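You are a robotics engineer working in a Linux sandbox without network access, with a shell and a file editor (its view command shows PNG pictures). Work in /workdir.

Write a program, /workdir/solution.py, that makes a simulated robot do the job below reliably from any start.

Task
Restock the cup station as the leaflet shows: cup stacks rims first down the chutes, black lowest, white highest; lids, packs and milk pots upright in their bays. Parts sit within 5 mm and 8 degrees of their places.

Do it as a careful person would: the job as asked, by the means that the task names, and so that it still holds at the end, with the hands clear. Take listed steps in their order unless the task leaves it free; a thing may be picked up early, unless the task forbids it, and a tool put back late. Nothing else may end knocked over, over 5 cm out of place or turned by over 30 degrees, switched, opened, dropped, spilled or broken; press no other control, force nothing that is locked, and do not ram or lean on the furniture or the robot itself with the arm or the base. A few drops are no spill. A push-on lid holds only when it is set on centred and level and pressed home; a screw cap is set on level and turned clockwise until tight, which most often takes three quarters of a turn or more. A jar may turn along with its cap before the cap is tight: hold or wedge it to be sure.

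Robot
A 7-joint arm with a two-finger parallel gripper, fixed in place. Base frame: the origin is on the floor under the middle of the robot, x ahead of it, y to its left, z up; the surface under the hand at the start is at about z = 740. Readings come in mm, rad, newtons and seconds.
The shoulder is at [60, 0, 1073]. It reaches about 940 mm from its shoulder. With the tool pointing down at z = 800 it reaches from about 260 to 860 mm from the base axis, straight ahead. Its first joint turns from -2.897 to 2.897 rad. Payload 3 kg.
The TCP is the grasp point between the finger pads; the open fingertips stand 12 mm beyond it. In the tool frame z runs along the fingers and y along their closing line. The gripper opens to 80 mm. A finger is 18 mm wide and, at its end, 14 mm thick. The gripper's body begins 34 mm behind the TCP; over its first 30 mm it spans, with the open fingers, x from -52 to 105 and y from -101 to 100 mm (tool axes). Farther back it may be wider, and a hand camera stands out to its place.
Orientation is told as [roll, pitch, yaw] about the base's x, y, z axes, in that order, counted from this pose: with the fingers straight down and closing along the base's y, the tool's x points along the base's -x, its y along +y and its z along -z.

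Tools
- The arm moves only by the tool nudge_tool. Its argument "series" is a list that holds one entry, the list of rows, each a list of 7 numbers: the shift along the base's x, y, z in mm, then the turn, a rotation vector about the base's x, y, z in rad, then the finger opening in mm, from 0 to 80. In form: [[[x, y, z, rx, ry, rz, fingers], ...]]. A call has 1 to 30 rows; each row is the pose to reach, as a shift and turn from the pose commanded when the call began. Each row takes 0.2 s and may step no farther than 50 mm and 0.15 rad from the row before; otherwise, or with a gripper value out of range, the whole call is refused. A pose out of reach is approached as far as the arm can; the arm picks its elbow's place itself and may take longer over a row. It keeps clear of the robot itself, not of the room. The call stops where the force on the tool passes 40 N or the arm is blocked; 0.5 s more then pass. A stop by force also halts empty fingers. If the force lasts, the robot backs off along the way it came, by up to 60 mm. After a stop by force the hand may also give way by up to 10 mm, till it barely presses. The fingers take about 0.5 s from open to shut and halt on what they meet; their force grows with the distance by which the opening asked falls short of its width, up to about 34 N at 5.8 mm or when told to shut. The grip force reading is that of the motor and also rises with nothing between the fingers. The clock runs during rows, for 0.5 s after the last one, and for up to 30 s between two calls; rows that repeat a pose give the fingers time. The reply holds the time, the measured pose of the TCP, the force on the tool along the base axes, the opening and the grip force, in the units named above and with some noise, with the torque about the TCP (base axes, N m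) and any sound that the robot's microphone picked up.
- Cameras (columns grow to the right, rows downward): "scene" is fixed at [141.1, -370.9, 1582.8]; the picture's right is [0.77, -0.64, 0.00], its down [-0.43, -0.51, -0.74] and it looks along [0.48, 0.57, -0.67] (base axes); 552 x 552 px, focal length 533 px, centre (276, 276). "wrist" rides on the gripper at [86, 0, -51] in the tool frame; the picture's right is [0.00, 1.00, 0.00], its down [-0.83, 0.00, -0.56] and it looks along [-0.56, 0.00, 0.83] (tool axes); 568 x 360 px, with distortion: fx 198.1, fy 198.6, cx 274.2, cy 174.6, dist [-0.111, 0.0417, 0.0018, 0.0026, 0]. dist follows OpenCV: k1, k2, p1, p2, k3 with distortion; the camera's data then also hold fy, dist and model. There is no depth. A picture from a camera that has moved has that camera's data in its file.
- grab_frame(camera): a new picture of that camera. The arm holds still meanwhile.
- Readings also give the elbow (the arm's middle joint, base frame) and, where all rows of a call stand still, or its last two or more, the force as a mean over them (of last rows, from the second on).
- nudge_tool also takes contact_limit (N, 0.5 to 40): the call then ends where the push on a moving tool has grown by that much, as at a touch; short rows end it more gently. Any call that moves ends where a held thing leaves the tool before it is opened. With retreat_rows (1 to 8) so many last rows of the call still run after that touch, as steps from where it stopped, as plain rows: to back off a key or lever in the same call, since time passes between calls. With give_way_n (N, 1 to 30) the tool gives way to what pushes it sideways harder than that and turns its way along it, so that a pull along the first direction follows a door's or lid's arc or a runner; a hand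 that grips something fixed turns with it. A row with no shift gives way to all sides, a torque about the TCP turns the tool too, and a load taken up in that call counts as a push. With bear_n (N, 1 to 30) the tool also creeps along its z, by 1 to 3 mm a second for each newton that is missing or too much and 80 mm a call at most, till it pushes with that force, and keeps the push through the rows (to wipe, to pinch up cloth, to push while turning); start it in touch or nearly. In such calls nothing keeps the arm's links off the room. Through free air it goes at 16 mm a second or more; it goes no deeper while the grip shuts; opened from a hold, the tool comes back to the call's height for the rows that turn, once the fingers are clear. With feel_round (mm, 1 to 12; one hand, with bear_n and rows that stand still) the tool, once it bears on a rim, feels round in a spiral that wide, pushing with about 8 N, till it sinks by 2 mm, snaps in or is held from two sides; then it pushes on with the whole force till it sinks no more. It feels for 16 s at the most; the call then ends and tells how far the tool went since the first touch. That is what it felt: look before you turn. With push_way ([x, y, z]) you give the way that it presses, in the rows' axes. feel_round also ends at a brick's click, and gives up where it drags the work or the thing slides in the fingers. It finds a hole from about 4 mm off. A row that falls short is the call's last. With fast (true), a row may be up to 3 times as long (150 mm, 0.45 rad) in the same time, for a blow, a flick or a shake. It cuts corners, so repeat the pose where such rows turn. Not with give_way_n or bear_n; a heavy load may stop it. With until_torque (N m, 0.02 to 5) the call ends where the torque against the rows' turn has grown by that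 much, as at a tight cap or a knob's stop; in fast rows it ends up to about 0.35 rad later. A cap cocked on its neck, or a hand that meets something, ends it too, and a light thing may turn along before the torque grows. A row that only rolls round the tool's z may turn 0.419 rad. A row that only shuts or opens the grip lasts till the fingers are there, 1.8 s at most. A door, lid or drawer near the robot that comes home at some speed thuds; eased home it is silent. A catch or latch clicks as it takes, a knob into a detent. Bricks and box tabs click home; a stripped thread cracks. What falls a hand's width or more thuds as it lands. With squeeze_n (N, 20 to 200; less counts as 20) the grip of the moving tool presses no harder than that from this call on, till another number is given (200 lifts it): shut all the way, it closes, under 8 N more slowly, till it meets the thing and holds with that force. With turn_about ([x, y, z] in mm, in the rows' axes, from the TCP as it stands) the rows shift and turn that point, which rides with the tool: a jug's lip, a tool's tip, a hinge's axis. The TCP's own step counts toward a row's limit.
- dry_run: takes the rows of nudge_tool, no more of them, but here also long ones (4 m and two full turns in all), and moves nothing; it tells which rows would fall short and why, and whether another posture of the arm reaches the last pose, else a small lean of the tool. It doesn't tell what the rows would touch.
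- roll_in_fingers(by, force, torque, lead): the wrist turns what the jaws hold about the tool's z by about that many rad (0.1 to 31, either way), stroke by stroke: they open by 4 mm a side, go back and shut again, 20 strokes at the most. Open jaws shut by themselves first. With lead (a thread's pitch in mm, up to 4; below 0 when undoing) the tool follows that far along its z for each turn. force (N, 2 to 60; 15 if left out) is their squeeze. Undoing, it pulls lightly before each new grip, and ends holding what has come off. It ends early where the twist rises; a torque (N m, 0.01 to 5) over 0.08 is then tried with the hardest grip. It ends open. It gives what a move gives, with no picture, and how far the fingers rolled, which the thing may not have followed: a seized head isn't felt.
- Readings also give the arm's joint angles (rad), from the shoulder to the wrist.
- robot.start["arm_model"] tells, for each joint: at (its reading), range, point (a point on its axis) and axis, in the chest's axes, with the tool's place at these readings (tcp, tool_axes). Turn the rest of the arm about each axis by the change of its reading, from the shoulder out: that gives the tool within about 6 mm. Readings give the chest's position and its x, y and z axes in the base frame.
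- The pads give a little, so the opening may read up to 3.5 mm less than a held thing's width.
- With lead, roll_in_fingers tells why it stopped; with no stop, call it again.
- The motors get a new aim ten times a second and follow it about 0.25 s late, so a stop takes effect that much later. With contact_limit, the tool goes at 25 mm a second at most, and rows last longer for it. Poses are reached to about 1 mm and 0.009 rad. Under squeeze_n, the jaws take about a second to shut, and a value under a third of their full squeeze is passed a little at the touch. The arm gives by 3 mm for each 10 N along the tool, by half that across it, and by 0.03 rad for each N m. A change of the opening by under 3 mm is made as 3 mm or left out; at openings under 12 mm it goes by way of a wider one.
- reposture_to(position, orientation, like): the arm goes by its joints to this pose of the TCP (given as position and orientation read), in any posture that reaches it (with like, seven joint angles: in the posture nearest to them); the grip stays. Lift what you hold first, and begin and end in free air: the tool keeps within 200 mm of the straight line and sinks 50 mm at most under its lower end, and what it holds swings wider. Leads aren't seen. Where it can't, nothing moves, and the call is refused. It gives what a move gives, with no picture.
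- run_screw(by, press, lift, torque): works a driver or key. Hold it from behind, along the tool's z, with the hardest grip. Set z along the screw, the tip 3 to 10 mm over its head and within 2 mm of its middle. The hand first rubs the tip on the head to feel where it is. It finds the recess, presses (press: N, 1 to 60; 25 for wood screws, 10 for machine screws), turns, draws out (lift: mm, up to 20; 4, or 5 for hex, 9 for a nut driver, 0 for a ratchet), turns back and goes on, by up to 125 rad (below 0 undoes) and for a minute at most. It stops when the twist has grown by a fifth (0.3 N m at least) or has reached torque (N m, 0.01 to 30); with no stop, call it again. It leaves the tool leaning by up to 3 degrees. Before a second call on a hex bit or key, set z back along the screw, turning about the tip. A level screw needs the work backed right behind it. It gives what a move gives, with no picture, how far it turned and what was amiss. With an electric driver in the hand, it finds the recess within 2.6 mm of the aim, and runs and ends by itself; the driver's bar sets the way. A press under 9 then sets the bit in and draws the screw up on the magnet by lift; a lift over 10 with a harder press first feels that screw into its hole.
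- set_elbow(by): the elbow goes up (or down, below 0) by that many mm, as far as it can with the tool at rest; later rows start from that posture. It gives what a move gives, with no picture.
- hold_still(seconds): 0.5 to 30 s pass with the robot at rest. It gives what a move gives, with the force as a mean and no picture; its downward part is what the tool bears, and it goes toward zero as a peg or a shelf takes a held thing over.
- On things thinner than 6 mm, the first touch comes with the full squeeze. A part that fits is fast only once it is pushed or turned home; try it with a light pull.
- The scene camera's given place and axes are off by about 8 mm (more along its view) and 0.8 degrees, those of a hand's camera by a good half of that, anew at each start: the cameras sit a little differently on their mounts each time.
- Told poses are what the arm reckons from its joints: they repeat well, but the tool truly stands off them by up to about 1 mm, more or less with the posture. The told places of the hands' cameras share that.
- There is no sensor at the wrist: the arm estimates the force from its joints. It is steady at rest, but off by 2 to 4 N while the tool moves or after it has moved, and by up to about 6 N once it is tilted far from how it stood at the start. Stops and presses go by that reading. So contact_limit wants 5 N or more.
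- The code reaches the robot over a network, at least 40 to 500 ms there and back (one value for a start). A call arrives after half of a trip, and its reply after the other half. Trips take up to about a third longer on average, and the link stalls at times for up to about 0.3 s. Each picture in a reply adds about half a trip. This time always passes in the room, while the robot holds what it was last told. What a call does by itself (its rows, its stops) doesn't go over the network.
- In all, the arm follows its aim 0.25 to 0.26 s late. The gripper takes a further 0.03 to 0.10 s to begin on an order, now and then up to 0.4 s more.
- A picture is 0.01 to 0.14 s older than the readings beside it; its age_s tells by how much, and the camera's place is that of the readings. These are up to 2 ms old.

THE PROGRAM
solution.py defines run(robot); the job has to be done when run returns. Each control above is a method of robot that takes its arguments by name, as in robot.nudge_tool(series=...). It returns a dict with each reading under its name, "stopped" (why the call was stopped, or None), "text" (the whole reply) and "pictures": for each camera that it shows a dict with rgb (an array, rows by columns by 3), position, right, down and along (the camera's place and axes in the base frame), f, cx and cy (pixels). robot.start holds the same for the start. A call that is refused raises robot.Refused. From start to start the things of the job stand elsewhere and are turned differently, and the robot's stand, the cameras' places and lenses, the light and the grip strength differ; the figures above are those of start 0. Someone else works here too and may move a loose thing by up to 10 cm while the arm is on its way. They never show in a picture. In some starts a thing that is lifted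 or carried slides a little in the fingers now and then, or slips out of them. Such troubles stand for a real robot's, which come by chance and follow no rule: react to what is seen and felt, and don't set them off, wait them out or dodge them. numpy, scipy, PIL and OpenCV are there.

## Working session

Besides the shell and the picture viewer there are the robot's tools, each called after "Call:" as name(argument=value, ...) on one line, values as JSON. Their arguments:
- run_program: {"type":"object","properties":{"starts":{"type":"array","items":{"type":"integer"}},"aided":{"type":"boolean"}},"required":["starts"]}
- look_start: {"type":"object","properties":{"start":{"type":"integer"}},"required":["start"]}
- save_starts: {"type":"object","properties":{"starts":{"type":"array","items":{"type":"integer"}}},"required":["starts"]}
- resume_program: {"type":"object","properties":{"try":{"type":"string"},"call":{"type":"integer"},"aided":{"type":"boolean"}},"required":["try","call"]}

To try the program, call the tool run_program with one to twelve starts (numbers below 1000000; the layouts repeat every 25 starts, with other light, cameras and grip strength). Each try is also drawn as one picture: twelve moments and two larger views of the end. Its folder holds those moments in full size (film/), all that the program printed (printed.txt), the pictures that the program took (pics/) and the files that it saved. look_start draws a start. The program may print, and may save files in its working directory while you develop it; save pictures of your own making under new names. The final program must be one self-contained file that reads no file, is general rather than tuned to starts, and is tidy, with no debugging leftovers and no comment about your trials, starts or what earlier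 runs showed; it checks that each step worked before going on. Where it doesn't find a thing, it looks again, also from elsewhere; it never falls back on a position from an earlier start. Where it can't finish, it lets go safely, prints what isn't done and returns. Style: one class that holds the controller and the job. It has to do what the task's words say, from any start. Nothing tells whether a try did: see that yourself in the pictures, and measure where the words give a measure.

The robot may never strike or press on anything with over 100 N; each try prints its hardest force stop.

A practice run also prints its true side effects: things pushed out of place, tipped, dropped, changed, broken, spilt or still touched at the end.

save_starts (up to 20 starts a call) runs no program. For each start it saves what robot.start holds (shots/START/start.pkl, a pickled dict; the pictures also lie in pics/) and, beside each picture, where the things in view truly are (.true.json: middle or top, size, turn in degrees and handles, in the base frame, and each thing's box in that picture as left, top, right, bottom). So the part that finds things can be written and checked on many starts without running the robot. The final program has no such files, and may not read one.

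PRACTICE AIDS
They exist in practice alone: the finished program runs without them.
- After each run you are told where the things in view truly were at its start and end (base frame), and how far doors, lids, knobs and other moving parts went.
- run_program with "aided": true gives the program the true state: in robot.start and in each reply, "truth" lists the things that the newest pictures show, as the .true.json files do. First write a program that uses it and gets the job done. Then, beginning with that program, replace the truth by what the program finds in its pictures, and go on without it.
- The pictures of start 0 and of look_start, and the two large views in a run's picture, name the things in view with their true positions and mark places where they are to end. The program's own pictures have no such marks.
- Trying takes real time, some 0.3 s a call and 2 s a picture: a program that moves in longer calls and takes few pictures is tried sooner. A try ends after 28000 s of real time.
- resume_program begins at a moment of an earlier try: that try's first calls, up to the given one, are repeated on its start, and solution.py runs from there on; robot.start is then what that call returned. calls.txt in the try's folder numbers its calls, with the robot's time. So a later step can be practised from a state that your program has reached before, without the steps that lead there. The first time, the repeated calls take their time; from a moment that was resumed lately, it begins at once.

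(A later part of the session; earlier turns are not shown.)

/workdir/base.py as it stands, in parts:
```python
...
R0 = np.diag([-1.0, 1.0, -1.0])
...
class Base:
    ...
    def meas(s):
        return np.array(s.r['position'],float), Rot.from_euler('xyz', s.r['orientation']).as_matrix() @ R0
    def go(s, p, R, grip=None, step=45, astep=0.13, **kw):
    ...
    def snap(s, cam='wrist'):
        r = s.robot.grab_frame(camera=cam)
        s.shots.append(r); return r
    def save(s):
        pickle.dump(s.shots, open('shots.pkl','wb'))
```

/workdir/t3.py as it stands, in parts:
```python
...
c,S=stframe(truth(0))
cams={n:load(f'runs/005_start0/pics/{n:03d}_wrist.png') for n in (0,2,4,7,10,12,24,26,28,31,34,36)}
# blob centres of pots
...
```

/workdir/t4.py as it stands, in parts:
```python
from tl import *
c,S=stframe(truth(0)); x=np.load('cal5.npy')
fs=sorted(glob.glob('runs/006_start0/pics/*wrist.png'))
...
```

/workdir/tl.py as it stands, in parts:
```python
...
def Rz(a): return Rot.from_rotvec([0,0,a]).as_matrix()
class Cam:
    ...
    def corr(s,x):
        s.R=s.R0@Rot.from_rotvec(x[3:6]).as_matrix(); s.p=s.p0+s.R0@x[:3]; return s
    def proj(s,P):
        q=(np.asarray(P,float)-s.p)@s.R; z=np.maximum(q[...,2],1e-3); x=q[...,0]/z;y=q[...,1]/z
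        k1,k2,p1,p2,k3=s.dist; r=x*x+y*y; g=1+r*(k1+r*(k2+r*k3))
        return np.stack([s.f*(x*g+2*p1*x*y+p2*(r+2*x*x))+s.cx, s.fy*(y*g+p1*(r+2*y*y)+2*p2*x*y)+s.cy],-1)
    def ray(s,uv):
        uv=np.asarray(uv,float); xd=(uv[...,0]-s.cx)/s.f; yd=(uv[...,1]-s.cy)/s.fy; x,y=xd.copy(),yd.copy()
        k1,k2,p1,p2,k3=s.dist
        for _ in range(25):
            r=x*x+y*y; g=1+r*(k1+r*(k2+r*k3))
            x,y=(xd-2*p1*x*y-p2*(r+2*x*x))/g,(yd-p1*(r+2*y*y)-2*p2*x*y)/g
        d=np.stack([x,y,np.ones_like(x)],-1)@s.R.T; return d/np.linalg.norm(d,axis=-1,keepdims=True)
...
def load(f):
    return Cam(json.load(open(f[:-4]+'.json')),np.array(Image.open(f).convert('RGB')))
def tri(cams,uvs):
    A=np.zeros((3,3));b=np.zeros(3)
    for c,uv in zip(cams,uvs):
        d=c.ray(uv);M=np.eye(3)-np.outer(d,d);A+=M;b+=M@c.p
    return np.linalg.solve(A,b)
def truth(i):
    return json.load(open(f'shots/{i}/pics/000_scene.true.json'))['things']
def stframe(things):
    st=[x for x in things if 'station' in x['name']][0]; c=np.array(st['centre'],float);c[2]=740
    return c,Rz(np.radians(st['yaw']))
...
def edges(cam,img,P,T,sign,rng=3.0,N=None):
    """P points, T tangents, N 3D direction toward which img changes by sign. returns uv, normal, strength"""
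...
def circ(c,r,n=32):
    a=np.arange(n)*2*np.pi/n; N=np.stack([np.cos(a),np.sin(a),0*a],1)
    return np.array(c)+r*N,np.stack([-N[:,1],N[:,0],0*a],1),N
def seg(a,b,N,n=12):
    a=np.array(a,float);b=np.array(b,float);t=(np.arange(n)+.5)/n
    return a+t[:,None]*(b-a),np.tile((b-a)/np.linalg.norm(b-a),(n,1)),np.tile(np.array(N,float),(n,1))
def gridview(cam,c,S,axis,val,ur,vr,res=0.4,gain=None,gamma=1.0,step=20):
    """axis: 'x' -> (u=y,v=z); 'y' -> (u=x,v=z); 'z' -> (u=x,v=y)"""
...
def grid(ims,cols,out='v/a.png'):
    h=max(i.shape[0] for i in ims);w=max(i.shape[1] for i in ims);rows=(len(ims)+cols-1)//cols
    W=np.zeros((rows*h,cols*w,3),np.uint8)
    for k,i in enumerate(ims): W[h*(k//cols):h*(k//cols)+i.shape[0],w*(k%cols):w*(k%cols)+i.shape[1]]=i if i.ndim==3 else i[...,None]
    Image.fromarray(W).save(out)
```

View /workdir/v/a.png

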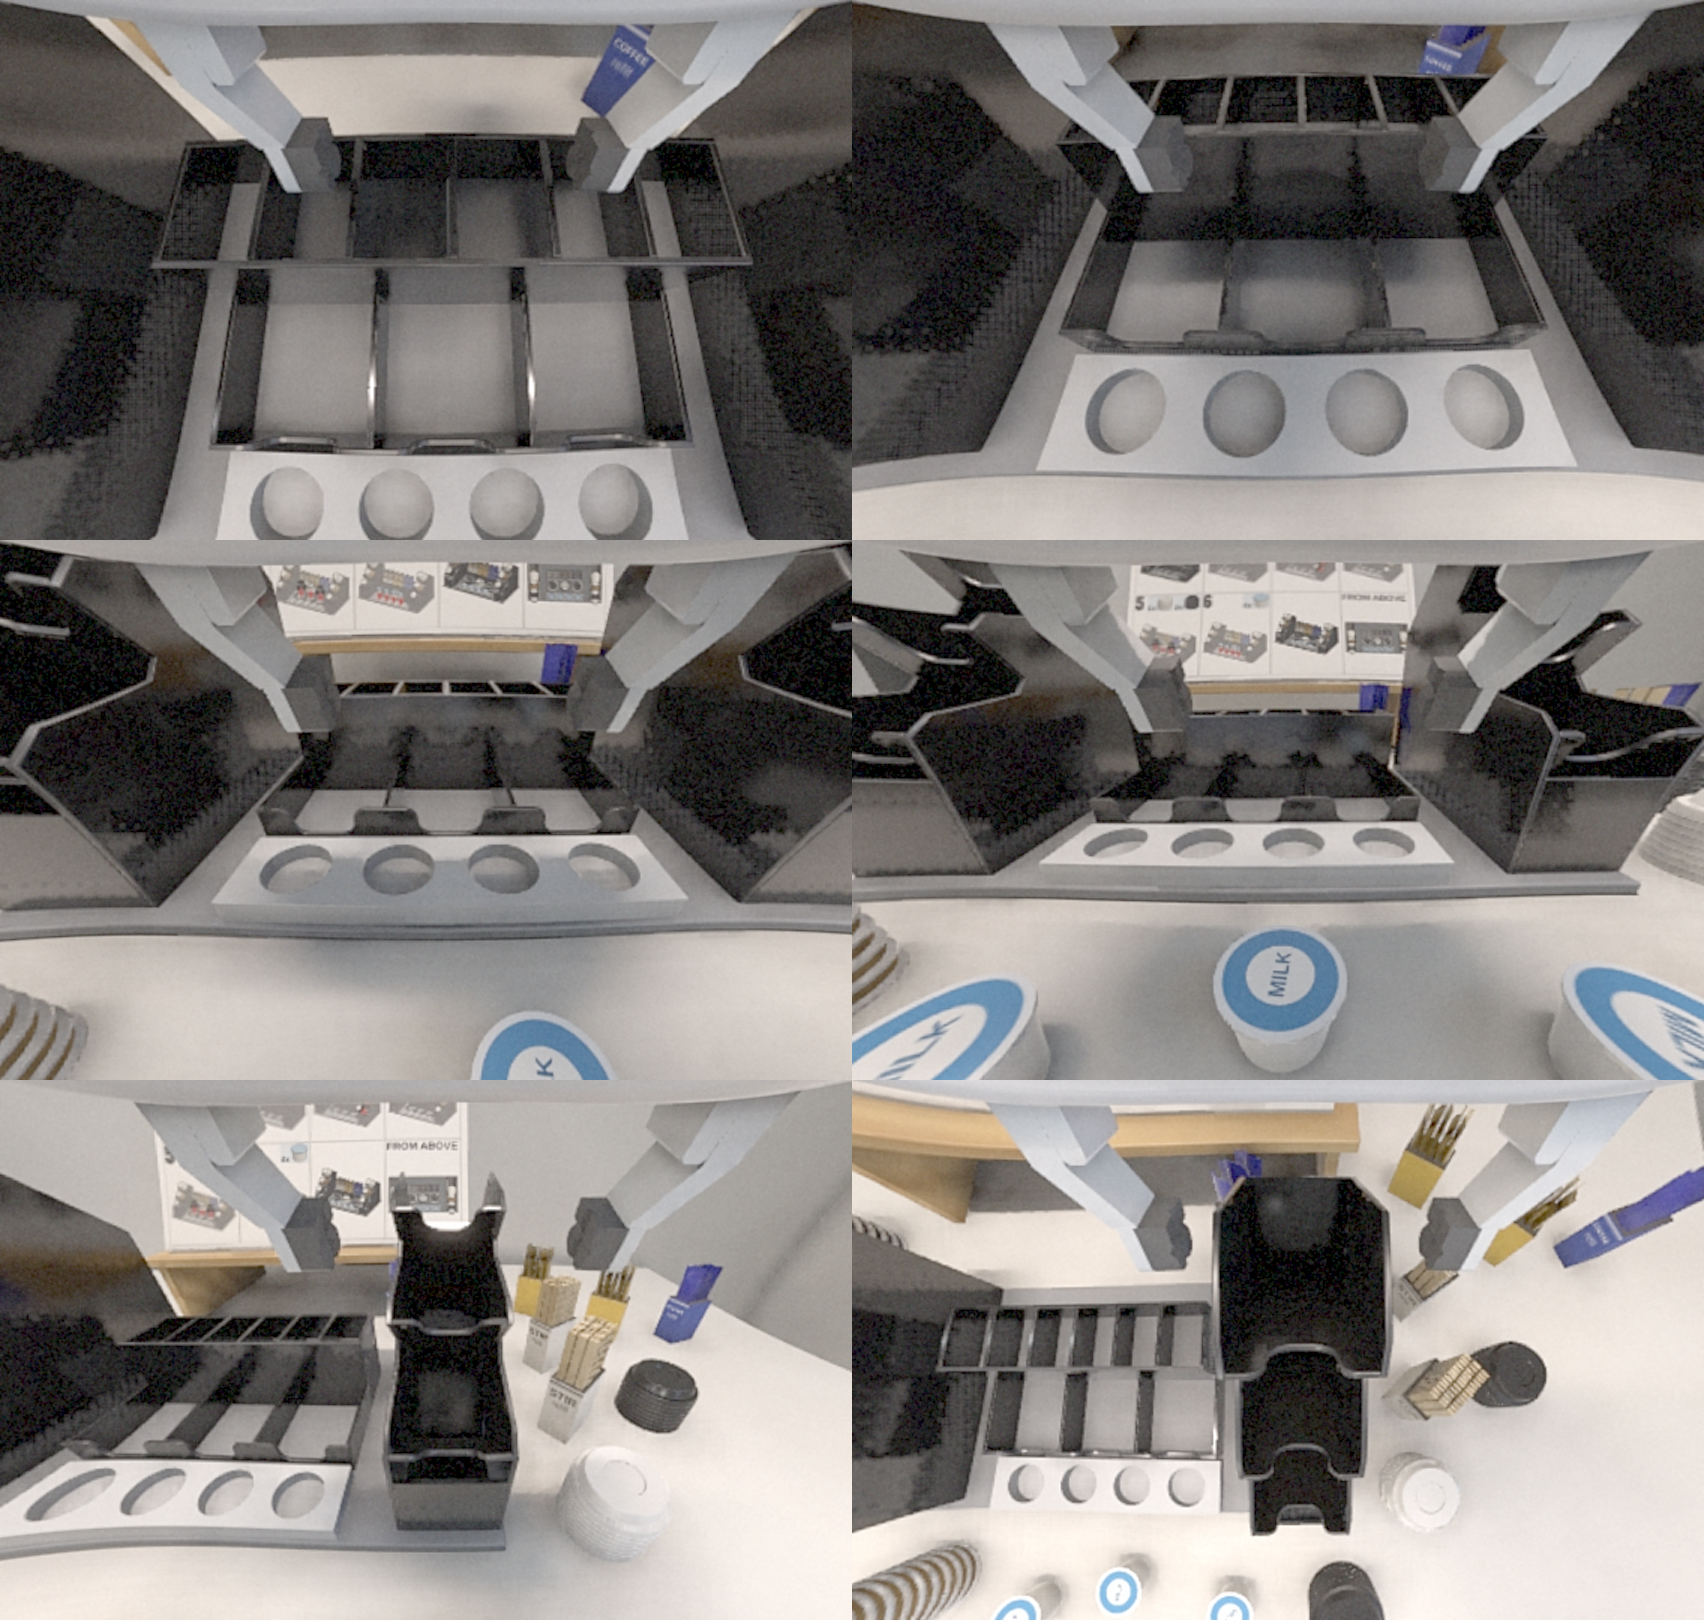

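```bash
cd /workdir && cat > t5.py <<'EOF'
from tl import *
c,S=stframe(truth(0)); x=np.load('cal5.npy')
cams={}
for n in (2,4,7,10,12,14,16,19,21,23,25,28,32): cams[('b',n)]=load(f'runs/006_start0/pics/{n:03d}_wrist.png')
for n in (2,4,7,10,12,24,26,28,31,34): cams[('a',n)]=load(f'runs/005_start0/pics/{n:03d}_wrist.png')
names='hx hy hz rx ry rz sx sy syaw zt hw y0 y1 yc pitch rw zp rp p0x p0y p1x p1y p2x p2y p3x p3y'.split()
v=np.r_[x[:6],0,0,0,17,108,-107,-60,-84,51,17,25.8,15.8,x[7:]]
def model(v):
    d=dict(zip(names,v)); Q=S@Rz(d['syaw']); o=c+S@np.array([d['sx'],0,0]); zt=d['zt'];hw=d['hw'];y0=d['y0'];y1=d['y1']
    L=[('side',seg((-hw,y0+3,zt),(-hw,y1-3,zt),(1,0,0),8)),('side',seg((hw,y0+3,zt),(hw,y1-3,zt),(-1,0,0),8)),('back',seg((-hw+3,y1,zt),(hw-3,y1,zt),(0,-1,0),24)),('front',seg((-hw+3,y0,zt),(hw-3,y0,zt),(0,1,0),24))]
    L+=[('well',circ(((k-1.5)*d['pitch'],d['yc'],zt),d['rw'],24)) for k in range(4)]
    L=[(n,(P@Q.T+o,T@Q.T,N@Q.T)) for n,(P,T,N) in L]
    for j in range(4):
        P,T,N=circ((d[f'p{j}x'],d[f'p{j}y'],d['zp']),d['rp'],24); L.append(('pot',(P@S.T+c,T@S.T,N@S.T)))
    return np.concatenate([[n]*len(m[0]) for n,m in L]),*[np.vstack([m[i] for n,m in L]) for i in range(3)]
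for it,rng in enumerate((6,4,3,2,1.5,1.5)):
    kind,P,T,N=model(v); obs={}
    for k,cam in cams.items():
        cam.corr(v[:6]); g=cam.rgb[...,0].astype(np.float32)
        uv,n,s=edges(cam,g,P,T,1,rng,N)
        V=cam.p-P; V/=np.linalg.norm(V,axis=1,keepdims=True); face=(V*N).sum(1)
        ok=(s>5)&np.where(kind=='well',face<-0.1,True)&np.where(kind=='pot',np.abs(cam.ray(uv)@cam.R[:,2])>0.6,True)
        ok&=~((kind=='side')&(face<-0.0))&~((kind=='front')&(face<-0.0))
        obs[k]=(np.where(ok)[0],uv[ok],n[ok])
    def res(v):
        _,P,_,_=model(v)
        return np.concatenate([((cams[k].corr(v[:6]).proj(P[i])-uv)*n).sum(1) for k,(i,uv,n) in obs.items()]+[[v[7]]])
    r=least_squares(res,v,loss='cauchy',f_scale=0.4,x_scale=np.where(np.isin(names,['rx','ry','rz','syaw']),0.005,1)); v=r.x
    print(len(r.fun),np.median(np.abs(r.fun)))
print({n:round(float(a),4 if abs(a)<.1 else 2) for n,a in zip(names,v)})
j=0
for k,(i,uv,n) in obs.items():
    f=r.fun[j:j+len(i)];j+=len(i); print(k,len(i),{q:round(float(np.median(f[kind[i]==q])),2) for q in set(kind[i])},np.median(np.abs(f)).round(2))
np.save('cal6.npy',v)
EOF
python3 t5.py
```

```text
2860 0.1866492626312896
2867 0.1761605734094533
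2861 0.17580972041955178
2861 0.1762812405241253
2845 0.17260142999139608
2842 0.17136830752364768
{'hx': 4.33, 'hy': 2.16, 'hz': 0.98, 'rx': -0.0059, 'ry': 0.0088, 'rz': 0.0025, 'sx': -1.24, 'sy': -0.0, 'syaw': 0.0045, 'zt': 20.32, 'hw': 105.03, 'y0': -108.64, 'y1': -62.84, 'yc': -85.95, 'pitch': 50.1, 'rw': 16.94, 'zp': 25.86, 'rp': 16.32, 'p0x': -59.98, 'p0y': -192.34, 'p1x': 21.09, 'p1y': -171.35, 'p2x': 115.74, 'p2y': -188.89, 'p3x': -298.95, 'p3y': -75.48}
('b', 2) 200 {np.str_('back'): -0.56, np.str_('well'): -0.04, np.str_('front'): 0.15, np.str_('side'): -0.11, np.str_('pot'): 0.0} 0.13
('b', 4) 195 {np.str_('back'): 0.03, np.str_('well'): -0.03, np.str_('front'): -0.43, np.str_('side'): -0.02, np.str_('pot'): 0.0} 0.13
('b', 7) 175 {np.str_('back'): -0.12, np.str_('well'): -0.07, np.str_('front'): 0.03, np.str_('side'): -0.07, np.str_('pot'): 0.01} 0.12
('b', 10) 86 {np.str_('side'): -0.07, np.str_('back'): 0.5, np.str_('well'): -0.06} 0.12
('b', 12) 58 {np.str_('side'): -0.11, np.str_('back'): -0.54, np.str_('well'): -0.02} 0.34
('b', 14) 112 {np.str_('side'): 0.22, np.str_('back'): 0.28, np.str_('front'): 0.24, np.str_('well'): -0.25} 0.29
('b', 16) 96 {np.str_('side'): 0.52, np.str_('back'): 0.35, np.str_('pot'): -0.05, np.str_('well'): -0.26} 0.3
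('b', 19) 117 {np.str_('side'): 0.03, np.str_('back'): 0.16, np.str_('pot'): -0.31, np.str_('well'): 0.2} 0.21
('b', 21) 127 {np.str_('side'): -0.07, np.str_('back'): -0.04, np.str_('pot'): 0.17, np.str_('well'): 0.34} 0.22
('b', 23) 101 {np.str_('side'): -0.01, np.str_('back'): -0.26, np.str_('pot'): -0.05, np.str_('well'): 0.23} 0.2
('b', 25) 76 {np.str_('side'): 0.28, np.str_('back'): -0.36, np.str_('well'): 0.09} 0.27
('b', 28) 77 {np.str_('side'): 0.05, np.str_('back'): -0.04, np.str_('well'): 0.16} 0.13
('b', 32) 129 {np.str_('back'): -0.2, np.str_('well'): 0.1, np.str_('front'): 0.41, np.str_('side'): 0.17, np.str_('pot'): 0.13} 0.15
('a', 2) 197 {np.str_('back'): 0.01, np.str_('well'): -0.29, np.str_('front'): -0.39, np.str_('side'): 0.01, np.str_('pot'): 0.17} 0.2
('a', 4) 195 {np.str_('back'): 0.29, np.str_('well'): -0.03, np.str_('front'): 0.07, np.str_('side'): -0.05, np.str_('pot'): 0.02} 0.16
('a', 7) 193 {np.str_('back'): 0.17, np.str_('well'): 0.05, np.str_('front'): -0.51, np.str_('side'): -0.0, np.str_('pot'): -0.0} 0.14
('a', 10) 165 {np.str_('back'): -0.19, np.str_('well'): -0.09, np.str_('front'): 0.04, np.str_('side'): -0.06, np.str_('pot'): 0.02} 0.13
('a', 12) 86 {np.str_('side'): -0.1, np.str_('back'): 0.17, np.str_('well'): -0.03} 0.14
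('a', 24) 118 {np.str_('back'): -0.12, np.str_('well'): -0.07, np.str_('front'): -0.15, np.str_('side'): 0.06, np.str_('pot'): 0.06} 0.15
('a', 26) 102 {np.str_('side'): -0.48, np.str_('back'): 0.1, np.str_('pot'): -0.09, np.str_('well'): 0.22} 0.29
('a', 28) 83 {np.str_('side'): 0.22, np.str_('back'): 0.53, np.str_('pot'): -0.56, np.str_('well'): 0.01} 0.24
('a', 31) 72 {np.str_('side'): 0.07, np.str_('back'): -0.11, np.str_('pot'): -0.05, np.str_('well'): -0.05} 0.18
('a', 34) 81 {np.str_('back'): 0.22, np.str_('well'): 0.26, np.str_('front'): -0.35, np.str_('side'): -0.01, np.str_('pot'): -0.05} 0.22
```

```bash
cd /workdir && cat > g0.py <<'EOF'
from tl import *
c,S=stframe(truth(0)); v=np.load('cal6.npy'); c=c+S@np.array([v[6],0,0]); S=S@Rz(v[8])
cams={}
for f in sorted(glob.glob('runs/006_start0/pics/*wrist.png')): cams[int(f.split('/')[-1][:3])]=load(f).corr(v[:6])
for f in sorted(glob.glob('runs/005_start0/pics/*wrist.png')): cams[100+int(f.split('/')[-1][:3])]=load(f).corr(v[:6])
def T(*o):
    cs=[cams[k] for k,_,_ in o]; uv=[np.array([567-((x%852+.5)/1.5-.5),359-((y%540+.5)/1.5-.5)]) for _,x,y in o]
    P=tri(cs,uv); return ((P-c)@S).round(1),[round(float(np.linalg.norm(a.proj(P)-b)),1) for a,b in zip(cs,uv)]
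EOF
cat > t4.py <<'EOF'
from g0 import *
print('pack bay FL',T((12,152,266),(14,1058,143)))
print('pack bay FR',T((12,752,264),(14,1546,143),(25,371,1343)))
print('pack div mid front',T((12,452,263),(14,1305,127),(16,447,696)))
print('pack div mid back',T((12,454,137),(14,1301,76),(16,447,683)))
print('pack BL',T((12,187,144),(32,955,1307)))
print('lid FL top',T((12,211,447),(14,1060,330),(16,260,808)))
print('lid FR top',T((12,692,443),(14,1546,328),(16,635,810)))
print('tower FL bottom', T((19,1511,872),(25,397,1528),(16,741,906)))
print('base FR top', T((19,1638,884),(25,506,1535)))
grid([gridview(cams[k],c,S,'z',z,(-130,130),(-70,120),0.31,gamma=0.5,step=10) for k,z in ((12,62),(7,62),(12,8),(7,8))]+[gridview(cams[k],c,S,'y',y,(-130,130),(-10,90),0.31,gamma=0.5,step=10) for k,y in ((19,-60),(19,14))],2)
EOF
python3 t4.py
```

```text
pack bay FL (array([-104. ,   11. ,   77.4]), [1.1, 0.9])
pack bay FR (array([111.2,  13.9,  72.2]), [3.9, 3.1, 1.7])
pack div mid front (array([ 0.2, 11.6, 77.9]), [1.9, 3.2, 1.3])
pack div mid back (array([ 1.1, 62.2, 75.9]), [0.4, 0.6, 0.2])
pack BL (array([-106.6,   63.7,   74.1]), [1.6, 1.0])
lid FL top (array([-103.1,  -57.2,   36.4]), [0.3, 1.0, 0.6])
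lid FR top (array([104.3, -57.6,  33.9]), [1.3, 1.1, 1.5])
tower FL bottom (array([ 142. , -103.5,    9.1]), [1.4, 1.5, 2.0])
base FR top (array([ 211.4, -106.8,    4.4]), [3.7, 2.3])
```

View /workdir/v/a.png

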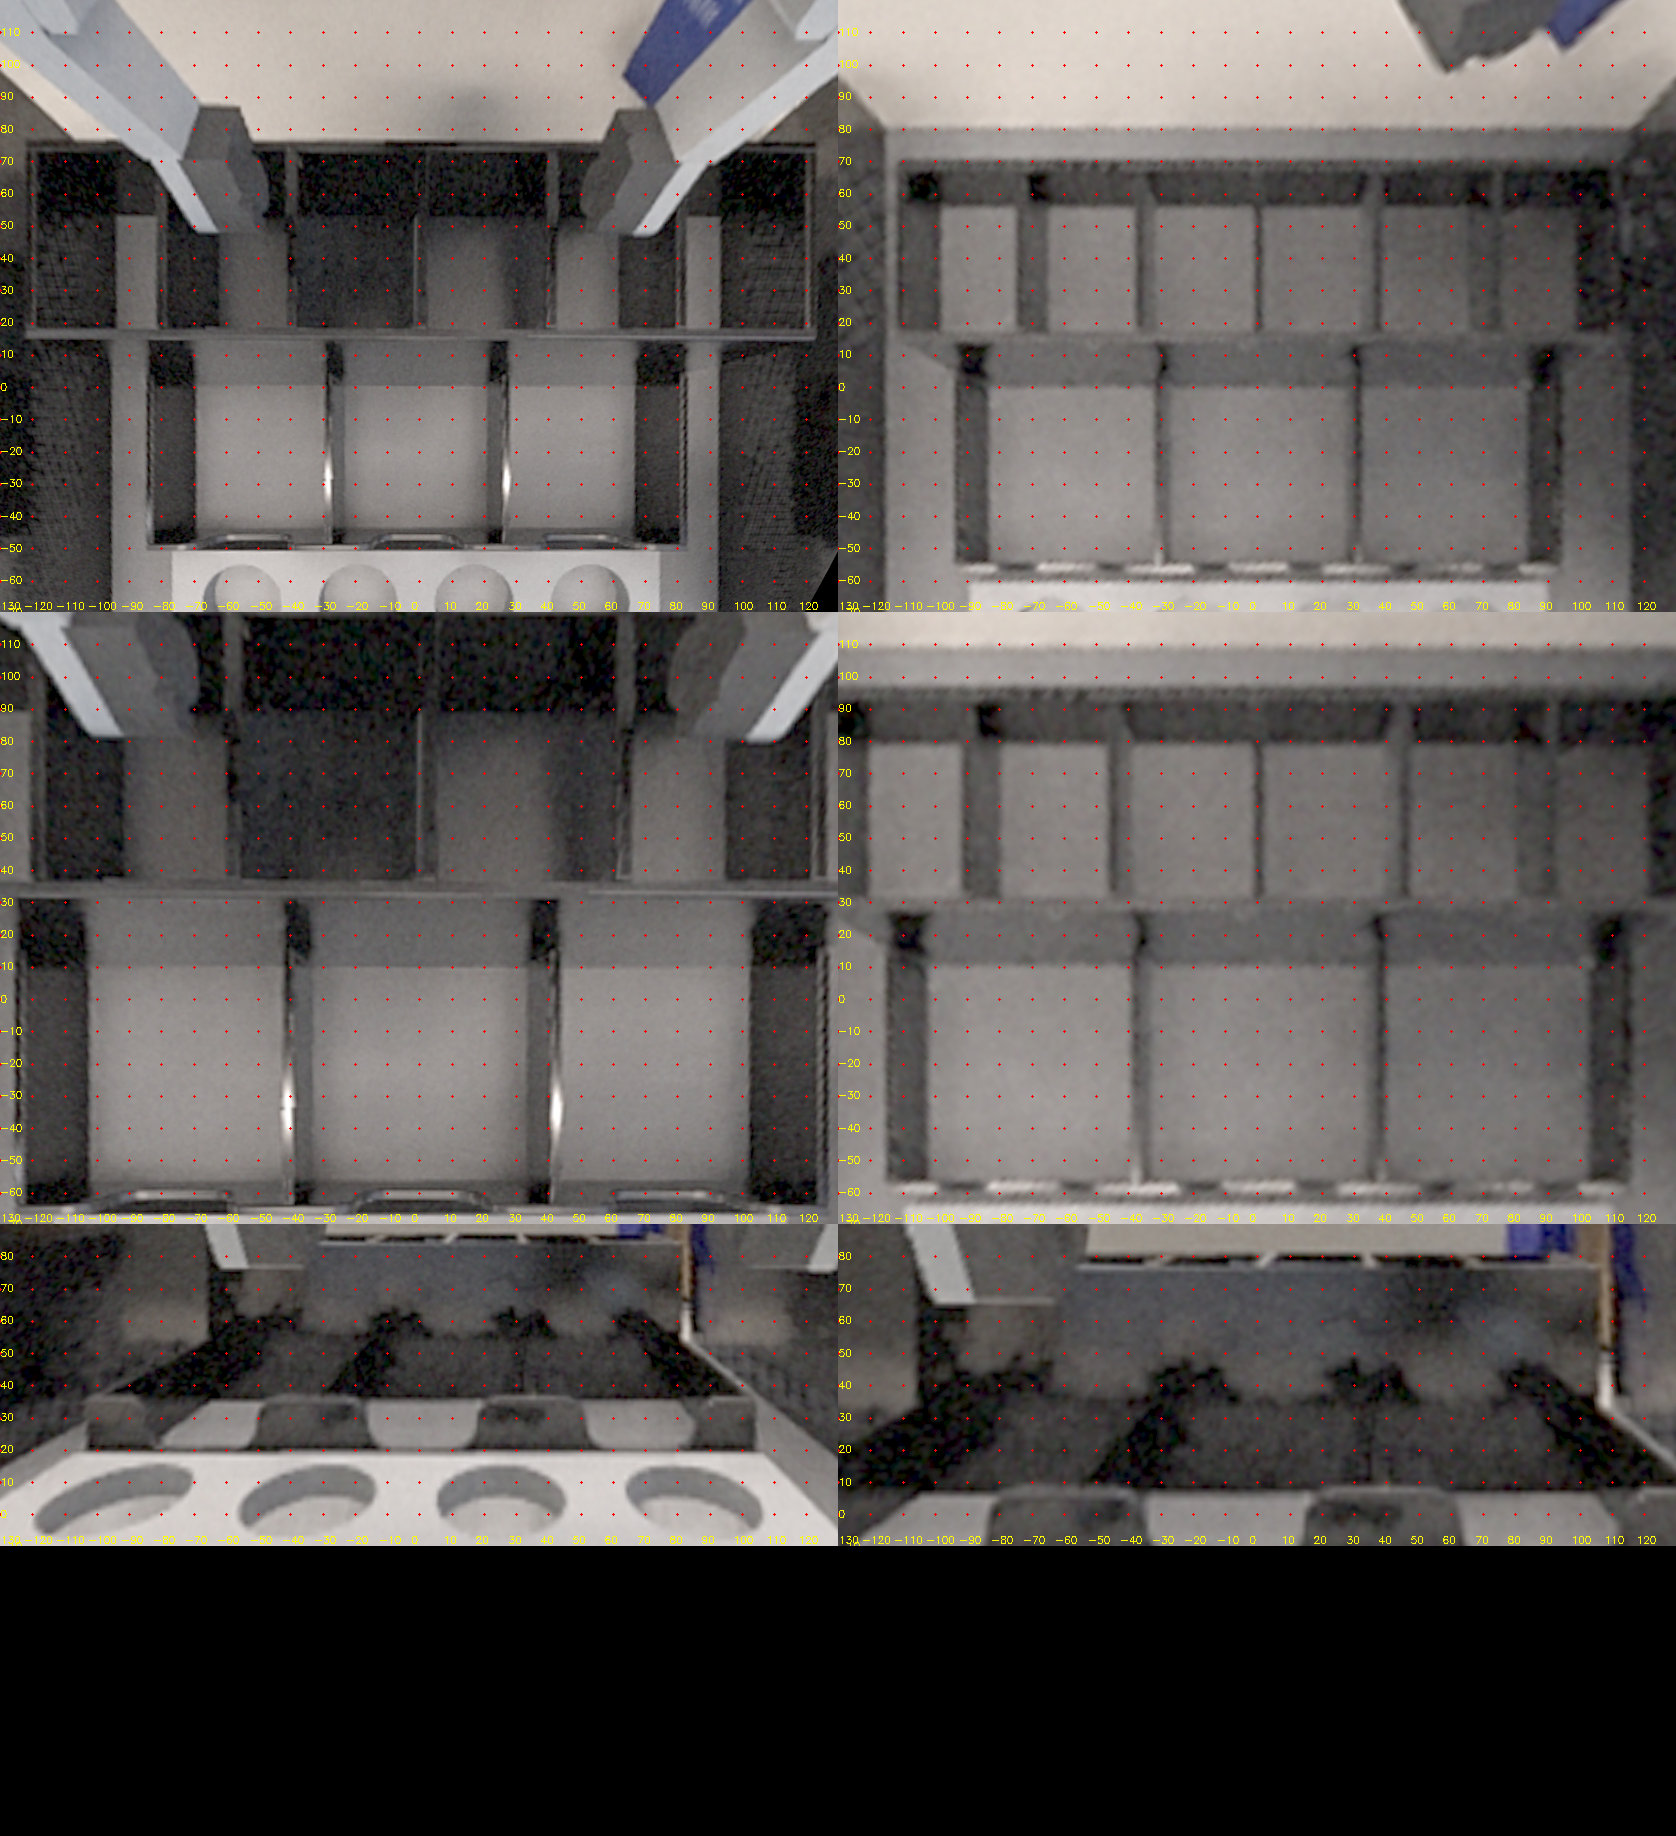

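```bash
cd /workdir && cat > kin.py <<'EOF'
class Arm:
    def __init__(s, start):
        m=start['arm_model']; C=np.array(start['chest axes'],float).T; o=np.array(start['chest position'],float)
        s.q0=np.array(m['at']); s.lo,s.hi=np.array(m['range']).T
        s.pt=np.array(m['point'])@C.T+o; s.ax=np.array(m['axis'])@C.T; s.ax/=np.linalg.norm(s.ax,axis=1)[:,None]
        s.tcp=C@m['tcp']+o; s.tool=Rot.from_matrix(C@np.array(m['tool_axes']).T).as_matrix()
        s.K=[np.cross(np.eye(3),a) for a in s.ax]
    def fk(s,q):
        n=len(q); R=np.tile(np.eye(3),(n,1,1)); t=np.zeros((n,3)); P=[];A=[]
        for j in range(7):
            P.append(R@s.pt[j]+t); A.append(R@s.ax[j]); d=(q[:,j]-s.q0[j])[:,None,None]
            R=R@(np.eye(3)+np.sin(d)*s.K[j]+(1-np.cos(d))*(s.K[j]@s.K[j])); t=P[-1]-R@s.pt[j]
        return R@s.tcp+t,R@s.tool,np.stack(P,1),np.stack(A,1)
    def ik(s,p,R,q=None,it=40,margin=0.1):
        p=np.atleast_2d(p); R=R.reshape(-1,3,3); n=len(p)
        if q is None:
            w=p-R[:,:,2]*200-s.pt[0]; b=np.arctan2(w[:,1],w[:,0]); q=np.tile([0,0.3,0,1.9,0,0.9,0.],(n,1)); q[:,0]=b
            _,Rq,_,_=s.fk(q); M=np.swapaxes(Rq,1,2)@R; a=np.arctan2(M[:,1,0]-M[:,0,1],M[:,0,0]+M[:,1,1]); mid=(s.lo[6]+s.hi[6])/2
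            q[:,6]=(a-mid+np.pi)%(2*np.pi)-np.pi+mid
        q=np.clip(np.broadcast_to(q,(n,7)),s.lo+margin,s.hi-margin)
        for k in range(it):
            pf,Rf,P,A=s.fk(q); e=np.c_[(p-pf)/300,Rot.from_matrix(R@np.swapaxes(Rf,1,2)).as_rotvec()]
            J=np.concatenate([np.cross(A,pf[:,None]-P)/300,A],2).swapaxes(1,2)
            free=np.minimum(q-s.lo,s.hi-q)-margin; W=np.clip(free/0.25,0.02,1)*[1,1,.3,1,1,1,1]
            z=np.zeros((n,7))
            if k<it-8: z[:,2]=-0.2*q[:,2]; z+=0.5*(np.maximum(s.lo+.4-q,0)-np.maximum(q-s.hi+.4,0))
            JW=J*W[:,None]; dq=z+np.einsum('nij,ni->nj',JW,np.linalg.solve(JW@J.swapaxes(1,2)+1e-3*np.eye(6),(e-np.einsum('nij,nj->ni',J,z))[...,None])[...,0])
            q=np.clip(q+dq*np.minimum(1,0.5/np.abs(dq).max(1,keepdims=True).clip(1e-9)),s.lo+margin,s.hi-margin)
        return q,np.linalg.norm(e,axis=1)<0.004
EOF
cat > ex3.py <<'EOF'
def run(robot):
    b = Base(robot); arm=Arm(robot.start)
    def rep(p,R):
        q,ok=arm.ik(np.array(p,float),R); t=b.r['clock']; q0=np.array(b.r['joint angles'])
        try: b.r=robot.reposture_to(position=list(map(float,p)),orientation=list(map(float,Rot.from_matrix(R@R0).as_euler('xyz'))),like=list(map(float,q[0])))
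        except robot.Refused as e: print('refused',e); return
        b.p,b.R=b.meas()
        print(ok,q.round(2),b.r['joint angles'],'dq',np.abs(q-q0).max().round(2),'dt',round(b.r['clock']-t,2),(b.p-p).round(1),(arm.fk(np.array([b.r['joint angles']]))[0]-b.p).round(1))
    sc=robot.start['pictures']['scene']
    H=sc['position']+450*sc['along']+[0,0,-60]
    for yaw,pit,g in ((-40,0,80),(50,0,80),(-130,0,80),(-40,0,30)):
        rep(H,Rz(np.radians(yaw))@R0); b.go(b.p,b.R,g)
        b.snap('scene'); b.snap(); print('POSE',b.r['position'],b.r['orientation'],b.r['grip_width'])
    print(b.r['text'])
    Rc=np.array([sc['right'],sc['down'],sc['along']]).T
    H=sc['position']+420*sc['along']+60*sc['down']
    for M in ([[0,1,0],[0,0,1],[1,0,0]],[[-1,0,0],[0,0,1],[0,1,0]],[[0,-1,0],[0,0,1],[-1,0,0]],[[1,0,0],[0,0,1],[0,-1,0]]):
        R=Rot.from_matrix(Rc@np.array(M,float)).as_matrix()
        rep(H,R); b.go(b.p,b.R,60); b.snap('scene'); print('POSE',b.r['position'],b.r['orientation'],b.r['grip_width'])
EOF
cat base.py kin.py ex3.py > solution.py
```

```text
(no output)
```

Call:
run_program(starts=[0])

```text
start 0: the program ran to its end; ended at 32 s after 28 calls; force stops 0; side effects: none; picture: runs/007_start0/film.png
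truly, at the start (base frame, mm): cup station middle [562.0, 296.0, 837.0], turned -90.0 degrees; black espresso cup stack middle [595.0, 575.0, 808.0], turned -99.0 degrees; brown espresso cup stack middle [680.0, 666.0, 808.0], turned -77.0 degrees; white espresso cup stack middle [414.0, 668.0, 808.0], turned 77.0 degrees; black espresso cup stack middle [716.0, 583.0, 808.0], turned 82.0 degrees; brown espresso cup stack middle [393.0, 444.0, 808.0], turned -60.0 degrees; white espresso cup stack middle [593.0, 699.0, 808.0], turned -90.0 degrees; black espresso lid stack middle [573.0, -75.0, 763.0], turned -31.0 degrees; white espresso lid stack middle [472.0, 15.0, 763.0], turned -101.0 degrees; black espresso lid stack middle [375.0, 83.0, 763.0], turned -112.0 degrees; stirrer pack middle [656.0, 6.0, 789.0], turned -145.0 degrees; stirrer pack middle [559.0, 15.0, 789.0], turned -136.0 degrees; sugar pack middle [788.0, -9.0, 789.0], turned -32.0 degrees; sugar pack middle [720.0, -90.0, 789.0], turned -39.0 degrees; coffee pack middle [715.0, -197.0, 789.0], turned -161.0 degrees; coffee pack middle [730.0, 170.0, 790.0], turned 42.0 degrees
truly, at the end (base frame, mm): cup station middle [562.0, 296.0, 837.0], turned -90.0 degrees; black espresso cup stack middle [595.0, 575.0, 808.0], turned -99.0 degrees; brown espresso cup stack middle [680.0, 666.0, 808.0], turned -77.0 degrees; white espresso cup stack middle [414.0, 668.0, 808.0], turned 77.0 degrees; black espresso cup stack middle [716.0, 583.0, 808.0], turned 82.0 degrees; brown espresso cup stack middle [393.0, 444.0, 808.0], turned -60.0 degrees; white espresso cup stack middle [593.0, 699.0, 808.0], turned -90.0 degrees; black espresso lid stack middle [573.0, -75.0, 763.0], turned -31.0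 degrees; white espresso lid stack middle [472.0, 15.0, 763.0], turned -101.0 degrees; black espresso lid stack middle [375.0, 83.0, 763.0], turned -112.0 degrees; stirrer pack middle [656.0, 6.0, 789.0], turned -145.0 degrees; stirrer pack middle [559.0, 15.0, 789.0], turned -136.0 degrees; sugar pack middle [788.0, -9.0, 789.0], turned -32.0 degrees; sugar pack middle [720.0, -90.0, 789.0], turned -39.0 degrees; coffee pack middle [715.0, -197.0, 789.0], turned -161.0 degrees; coffee pack middle [730.0, 170.0, 790.0], turned 42.0 degrees
[ True] [[-0.37 -0.76 -0.    2.36 -0.    1.54  0.33]] [-0.361, -0.761, -0.005, 2.365, -0.002, 1.538, 0.332] dq 1.29 dt 3.0 [ 0.1 -0.1 -0.2] [[-0.2  0.1 -0.5]]
POSE [355.2, -113.7, 1222.0] [0.0, 0.0, -0.696] 80.0
[ True] [[-0.37 -0.76 -0.    2.36 -0.    1.54 -1.24]] [-0.337, -0.759, -0.019, 2.361, -0.014, 1.541, -1.223] dq 1.57 dt 3.0 [ 0.2  0.3 -0.2] [[0.2 0.  0.4]]
POSE [355.4, -113.2, 1221.9] [0.002, 0.002, 0.871] 80.0
[ True] [[-0.54 -0.77  0.12  2.36  0.08  1.54  1.81]] [-0.555, -0.771, 0.127, 2.363, 0.086, 1.543, 1.798] dq 3.03 dt 5.0 [ 0.   0.1 -0.1] [[-0.   0.4  0.4]]
POSE [355.2, -113.5, 1221.9] [0.002, -0.002, -2.267] 80.0
[ True] [[-0.37 -0.76 -0.    2.36 -0.    1.54  0.33]] [-0.36, -0.759, -0.007, 2.361, 0.0, 1.541, 0.335] dq 1.47 dt 2.9 [ 0.2 -0.2  0. ] [[-0.   0.1  0.3]]
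POSE [355.4, -113.7, 1222.0] [0.003, 0.004, -0.7] 30.0
clock: 17.3
position: [355.4, -113.7, 1222.0]
orientation: [0.003, 0.004, -0.7]
wrist_force: [-1.1, -1.4, 1.6]
mean force: [-1.11, -1.35, 1.63]
torque: [0.09, -0.04, 0.08]
grip_width: 30.0
grip_force: 0.1
joint angles: [-0.36, -0.759, -0.007, 2.361, 0.0, 1.541, 0.335]
elbow: [-88.1, 55.0, 1358.9]
joints allow a turn about the tool's z of: [2.967, -5.236]
chest position: [-0.0, 0.0, 1073.0]
chest axes: [[1.0, 0.0, 0.0], [0.0, 1.0, 0.0], [0.0, 0.0, 1.0]]
[ True] [[-0.54 -0.68  0.29  2.28 -0.51  1.78  1.89]] [-0.557, -0.686, 0.3, 2.285, -0.501, 1.77, 1.88] dq 1.55 dt 3.0 [0.4 0.2 0.1] [[-0.3 -0.4 -0.3]]
POSE [315.5, -161.6, 1257.5] [0.002, -0.73, -2.264] 60.0
[ True] [[-0.11 -0.64  0.    2.26 -0.63  1.91  0.49]] [-0.119, -0.637, 0.005, 2.258, -0.628, 1.904, 0.485] dq 1.39 dt 2.7 [ 0.1 -0.4  0.1] [[ 0.1  0.3 -0.1]]
POSE [315.4, -161.9, 1257.6] [-0.73, -0.002, -0.696] 60.0
[ True] [[-0.11 -0.64  0.    2.26 -0.63  1.91 -1.08]] [-0.093, -0.639, -0.012, 2.258, -0.637, 1.909, -1.077] dq 1.57 dt 3.0 [ 0.1 -0.3 -0.2] [[ 0.3 -0.   0.6]]
POSE [315.4, -161.9, 1257.3] [-0.002, 0.731, 0.876] 60.0
[ True] [[-0.11 -0.64  0.    2.26 -0.63  1.91 -2.65]] [-0.073, -0.639, -0.026, 2.257, -0.641, 1.92, -2.639] dq 1.58 dt 3.0 [-0.4 -0.3 -0.1] [[-0.3  0.1  0.2]]
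POSE [315.1, -161.6, 1257.4] [0.729, 0.0, 2.445] 60.0
```

```bash
cd /workdir && ls runs/007_start0/pics/*scene.png; cat > t6.py <<'EOF'
from tl import *
fs=sorted(glob.glob('runs/007_start0/pics/*scene.png'))[-4:]
poses=[([315.5, -161.6, 1257.5],[0.002, -0.73, -2.264]),([315.4, -161.9, 1257.6],[-0.73, -0.002, -0.696]),([315.4, -161.9, 1257.3],[-0.002, 0.731, 0.876]),([315.1, -161.6, 1257.4],[0.729, 0.0, 2.445])]
ims=[]
for f,(p,o),ax in zip(fs,poses,'xyxy'):
    R=Rot.from_euler('xyz',o).as_matrix()@np.diag([-1,1,-1.])
    ims.append(gridview(load(f),np.array(p),R@np.diag([1,-1,-1]),ax,0,(-150,150),(-30,260),0.36,gamma=0.7,step=10))
grid(ims,2)
EOF
python3 t6.py
```

```text
runs/007_start0/pics/000_scene.png
runs/007_start0/pics/003_scene.png
runs/007_start0/pics/007_scene.png
runs/007_start0/pics/012_scene.png
runs/007_start0/pics/016_scene.png
runs/007_start0/pics/020_scene.png
runs/007_start0/pics/023_scene.png
runs/007_start0/pics/026_scene.png
runs/007_start0/pics/029_scene.png
```

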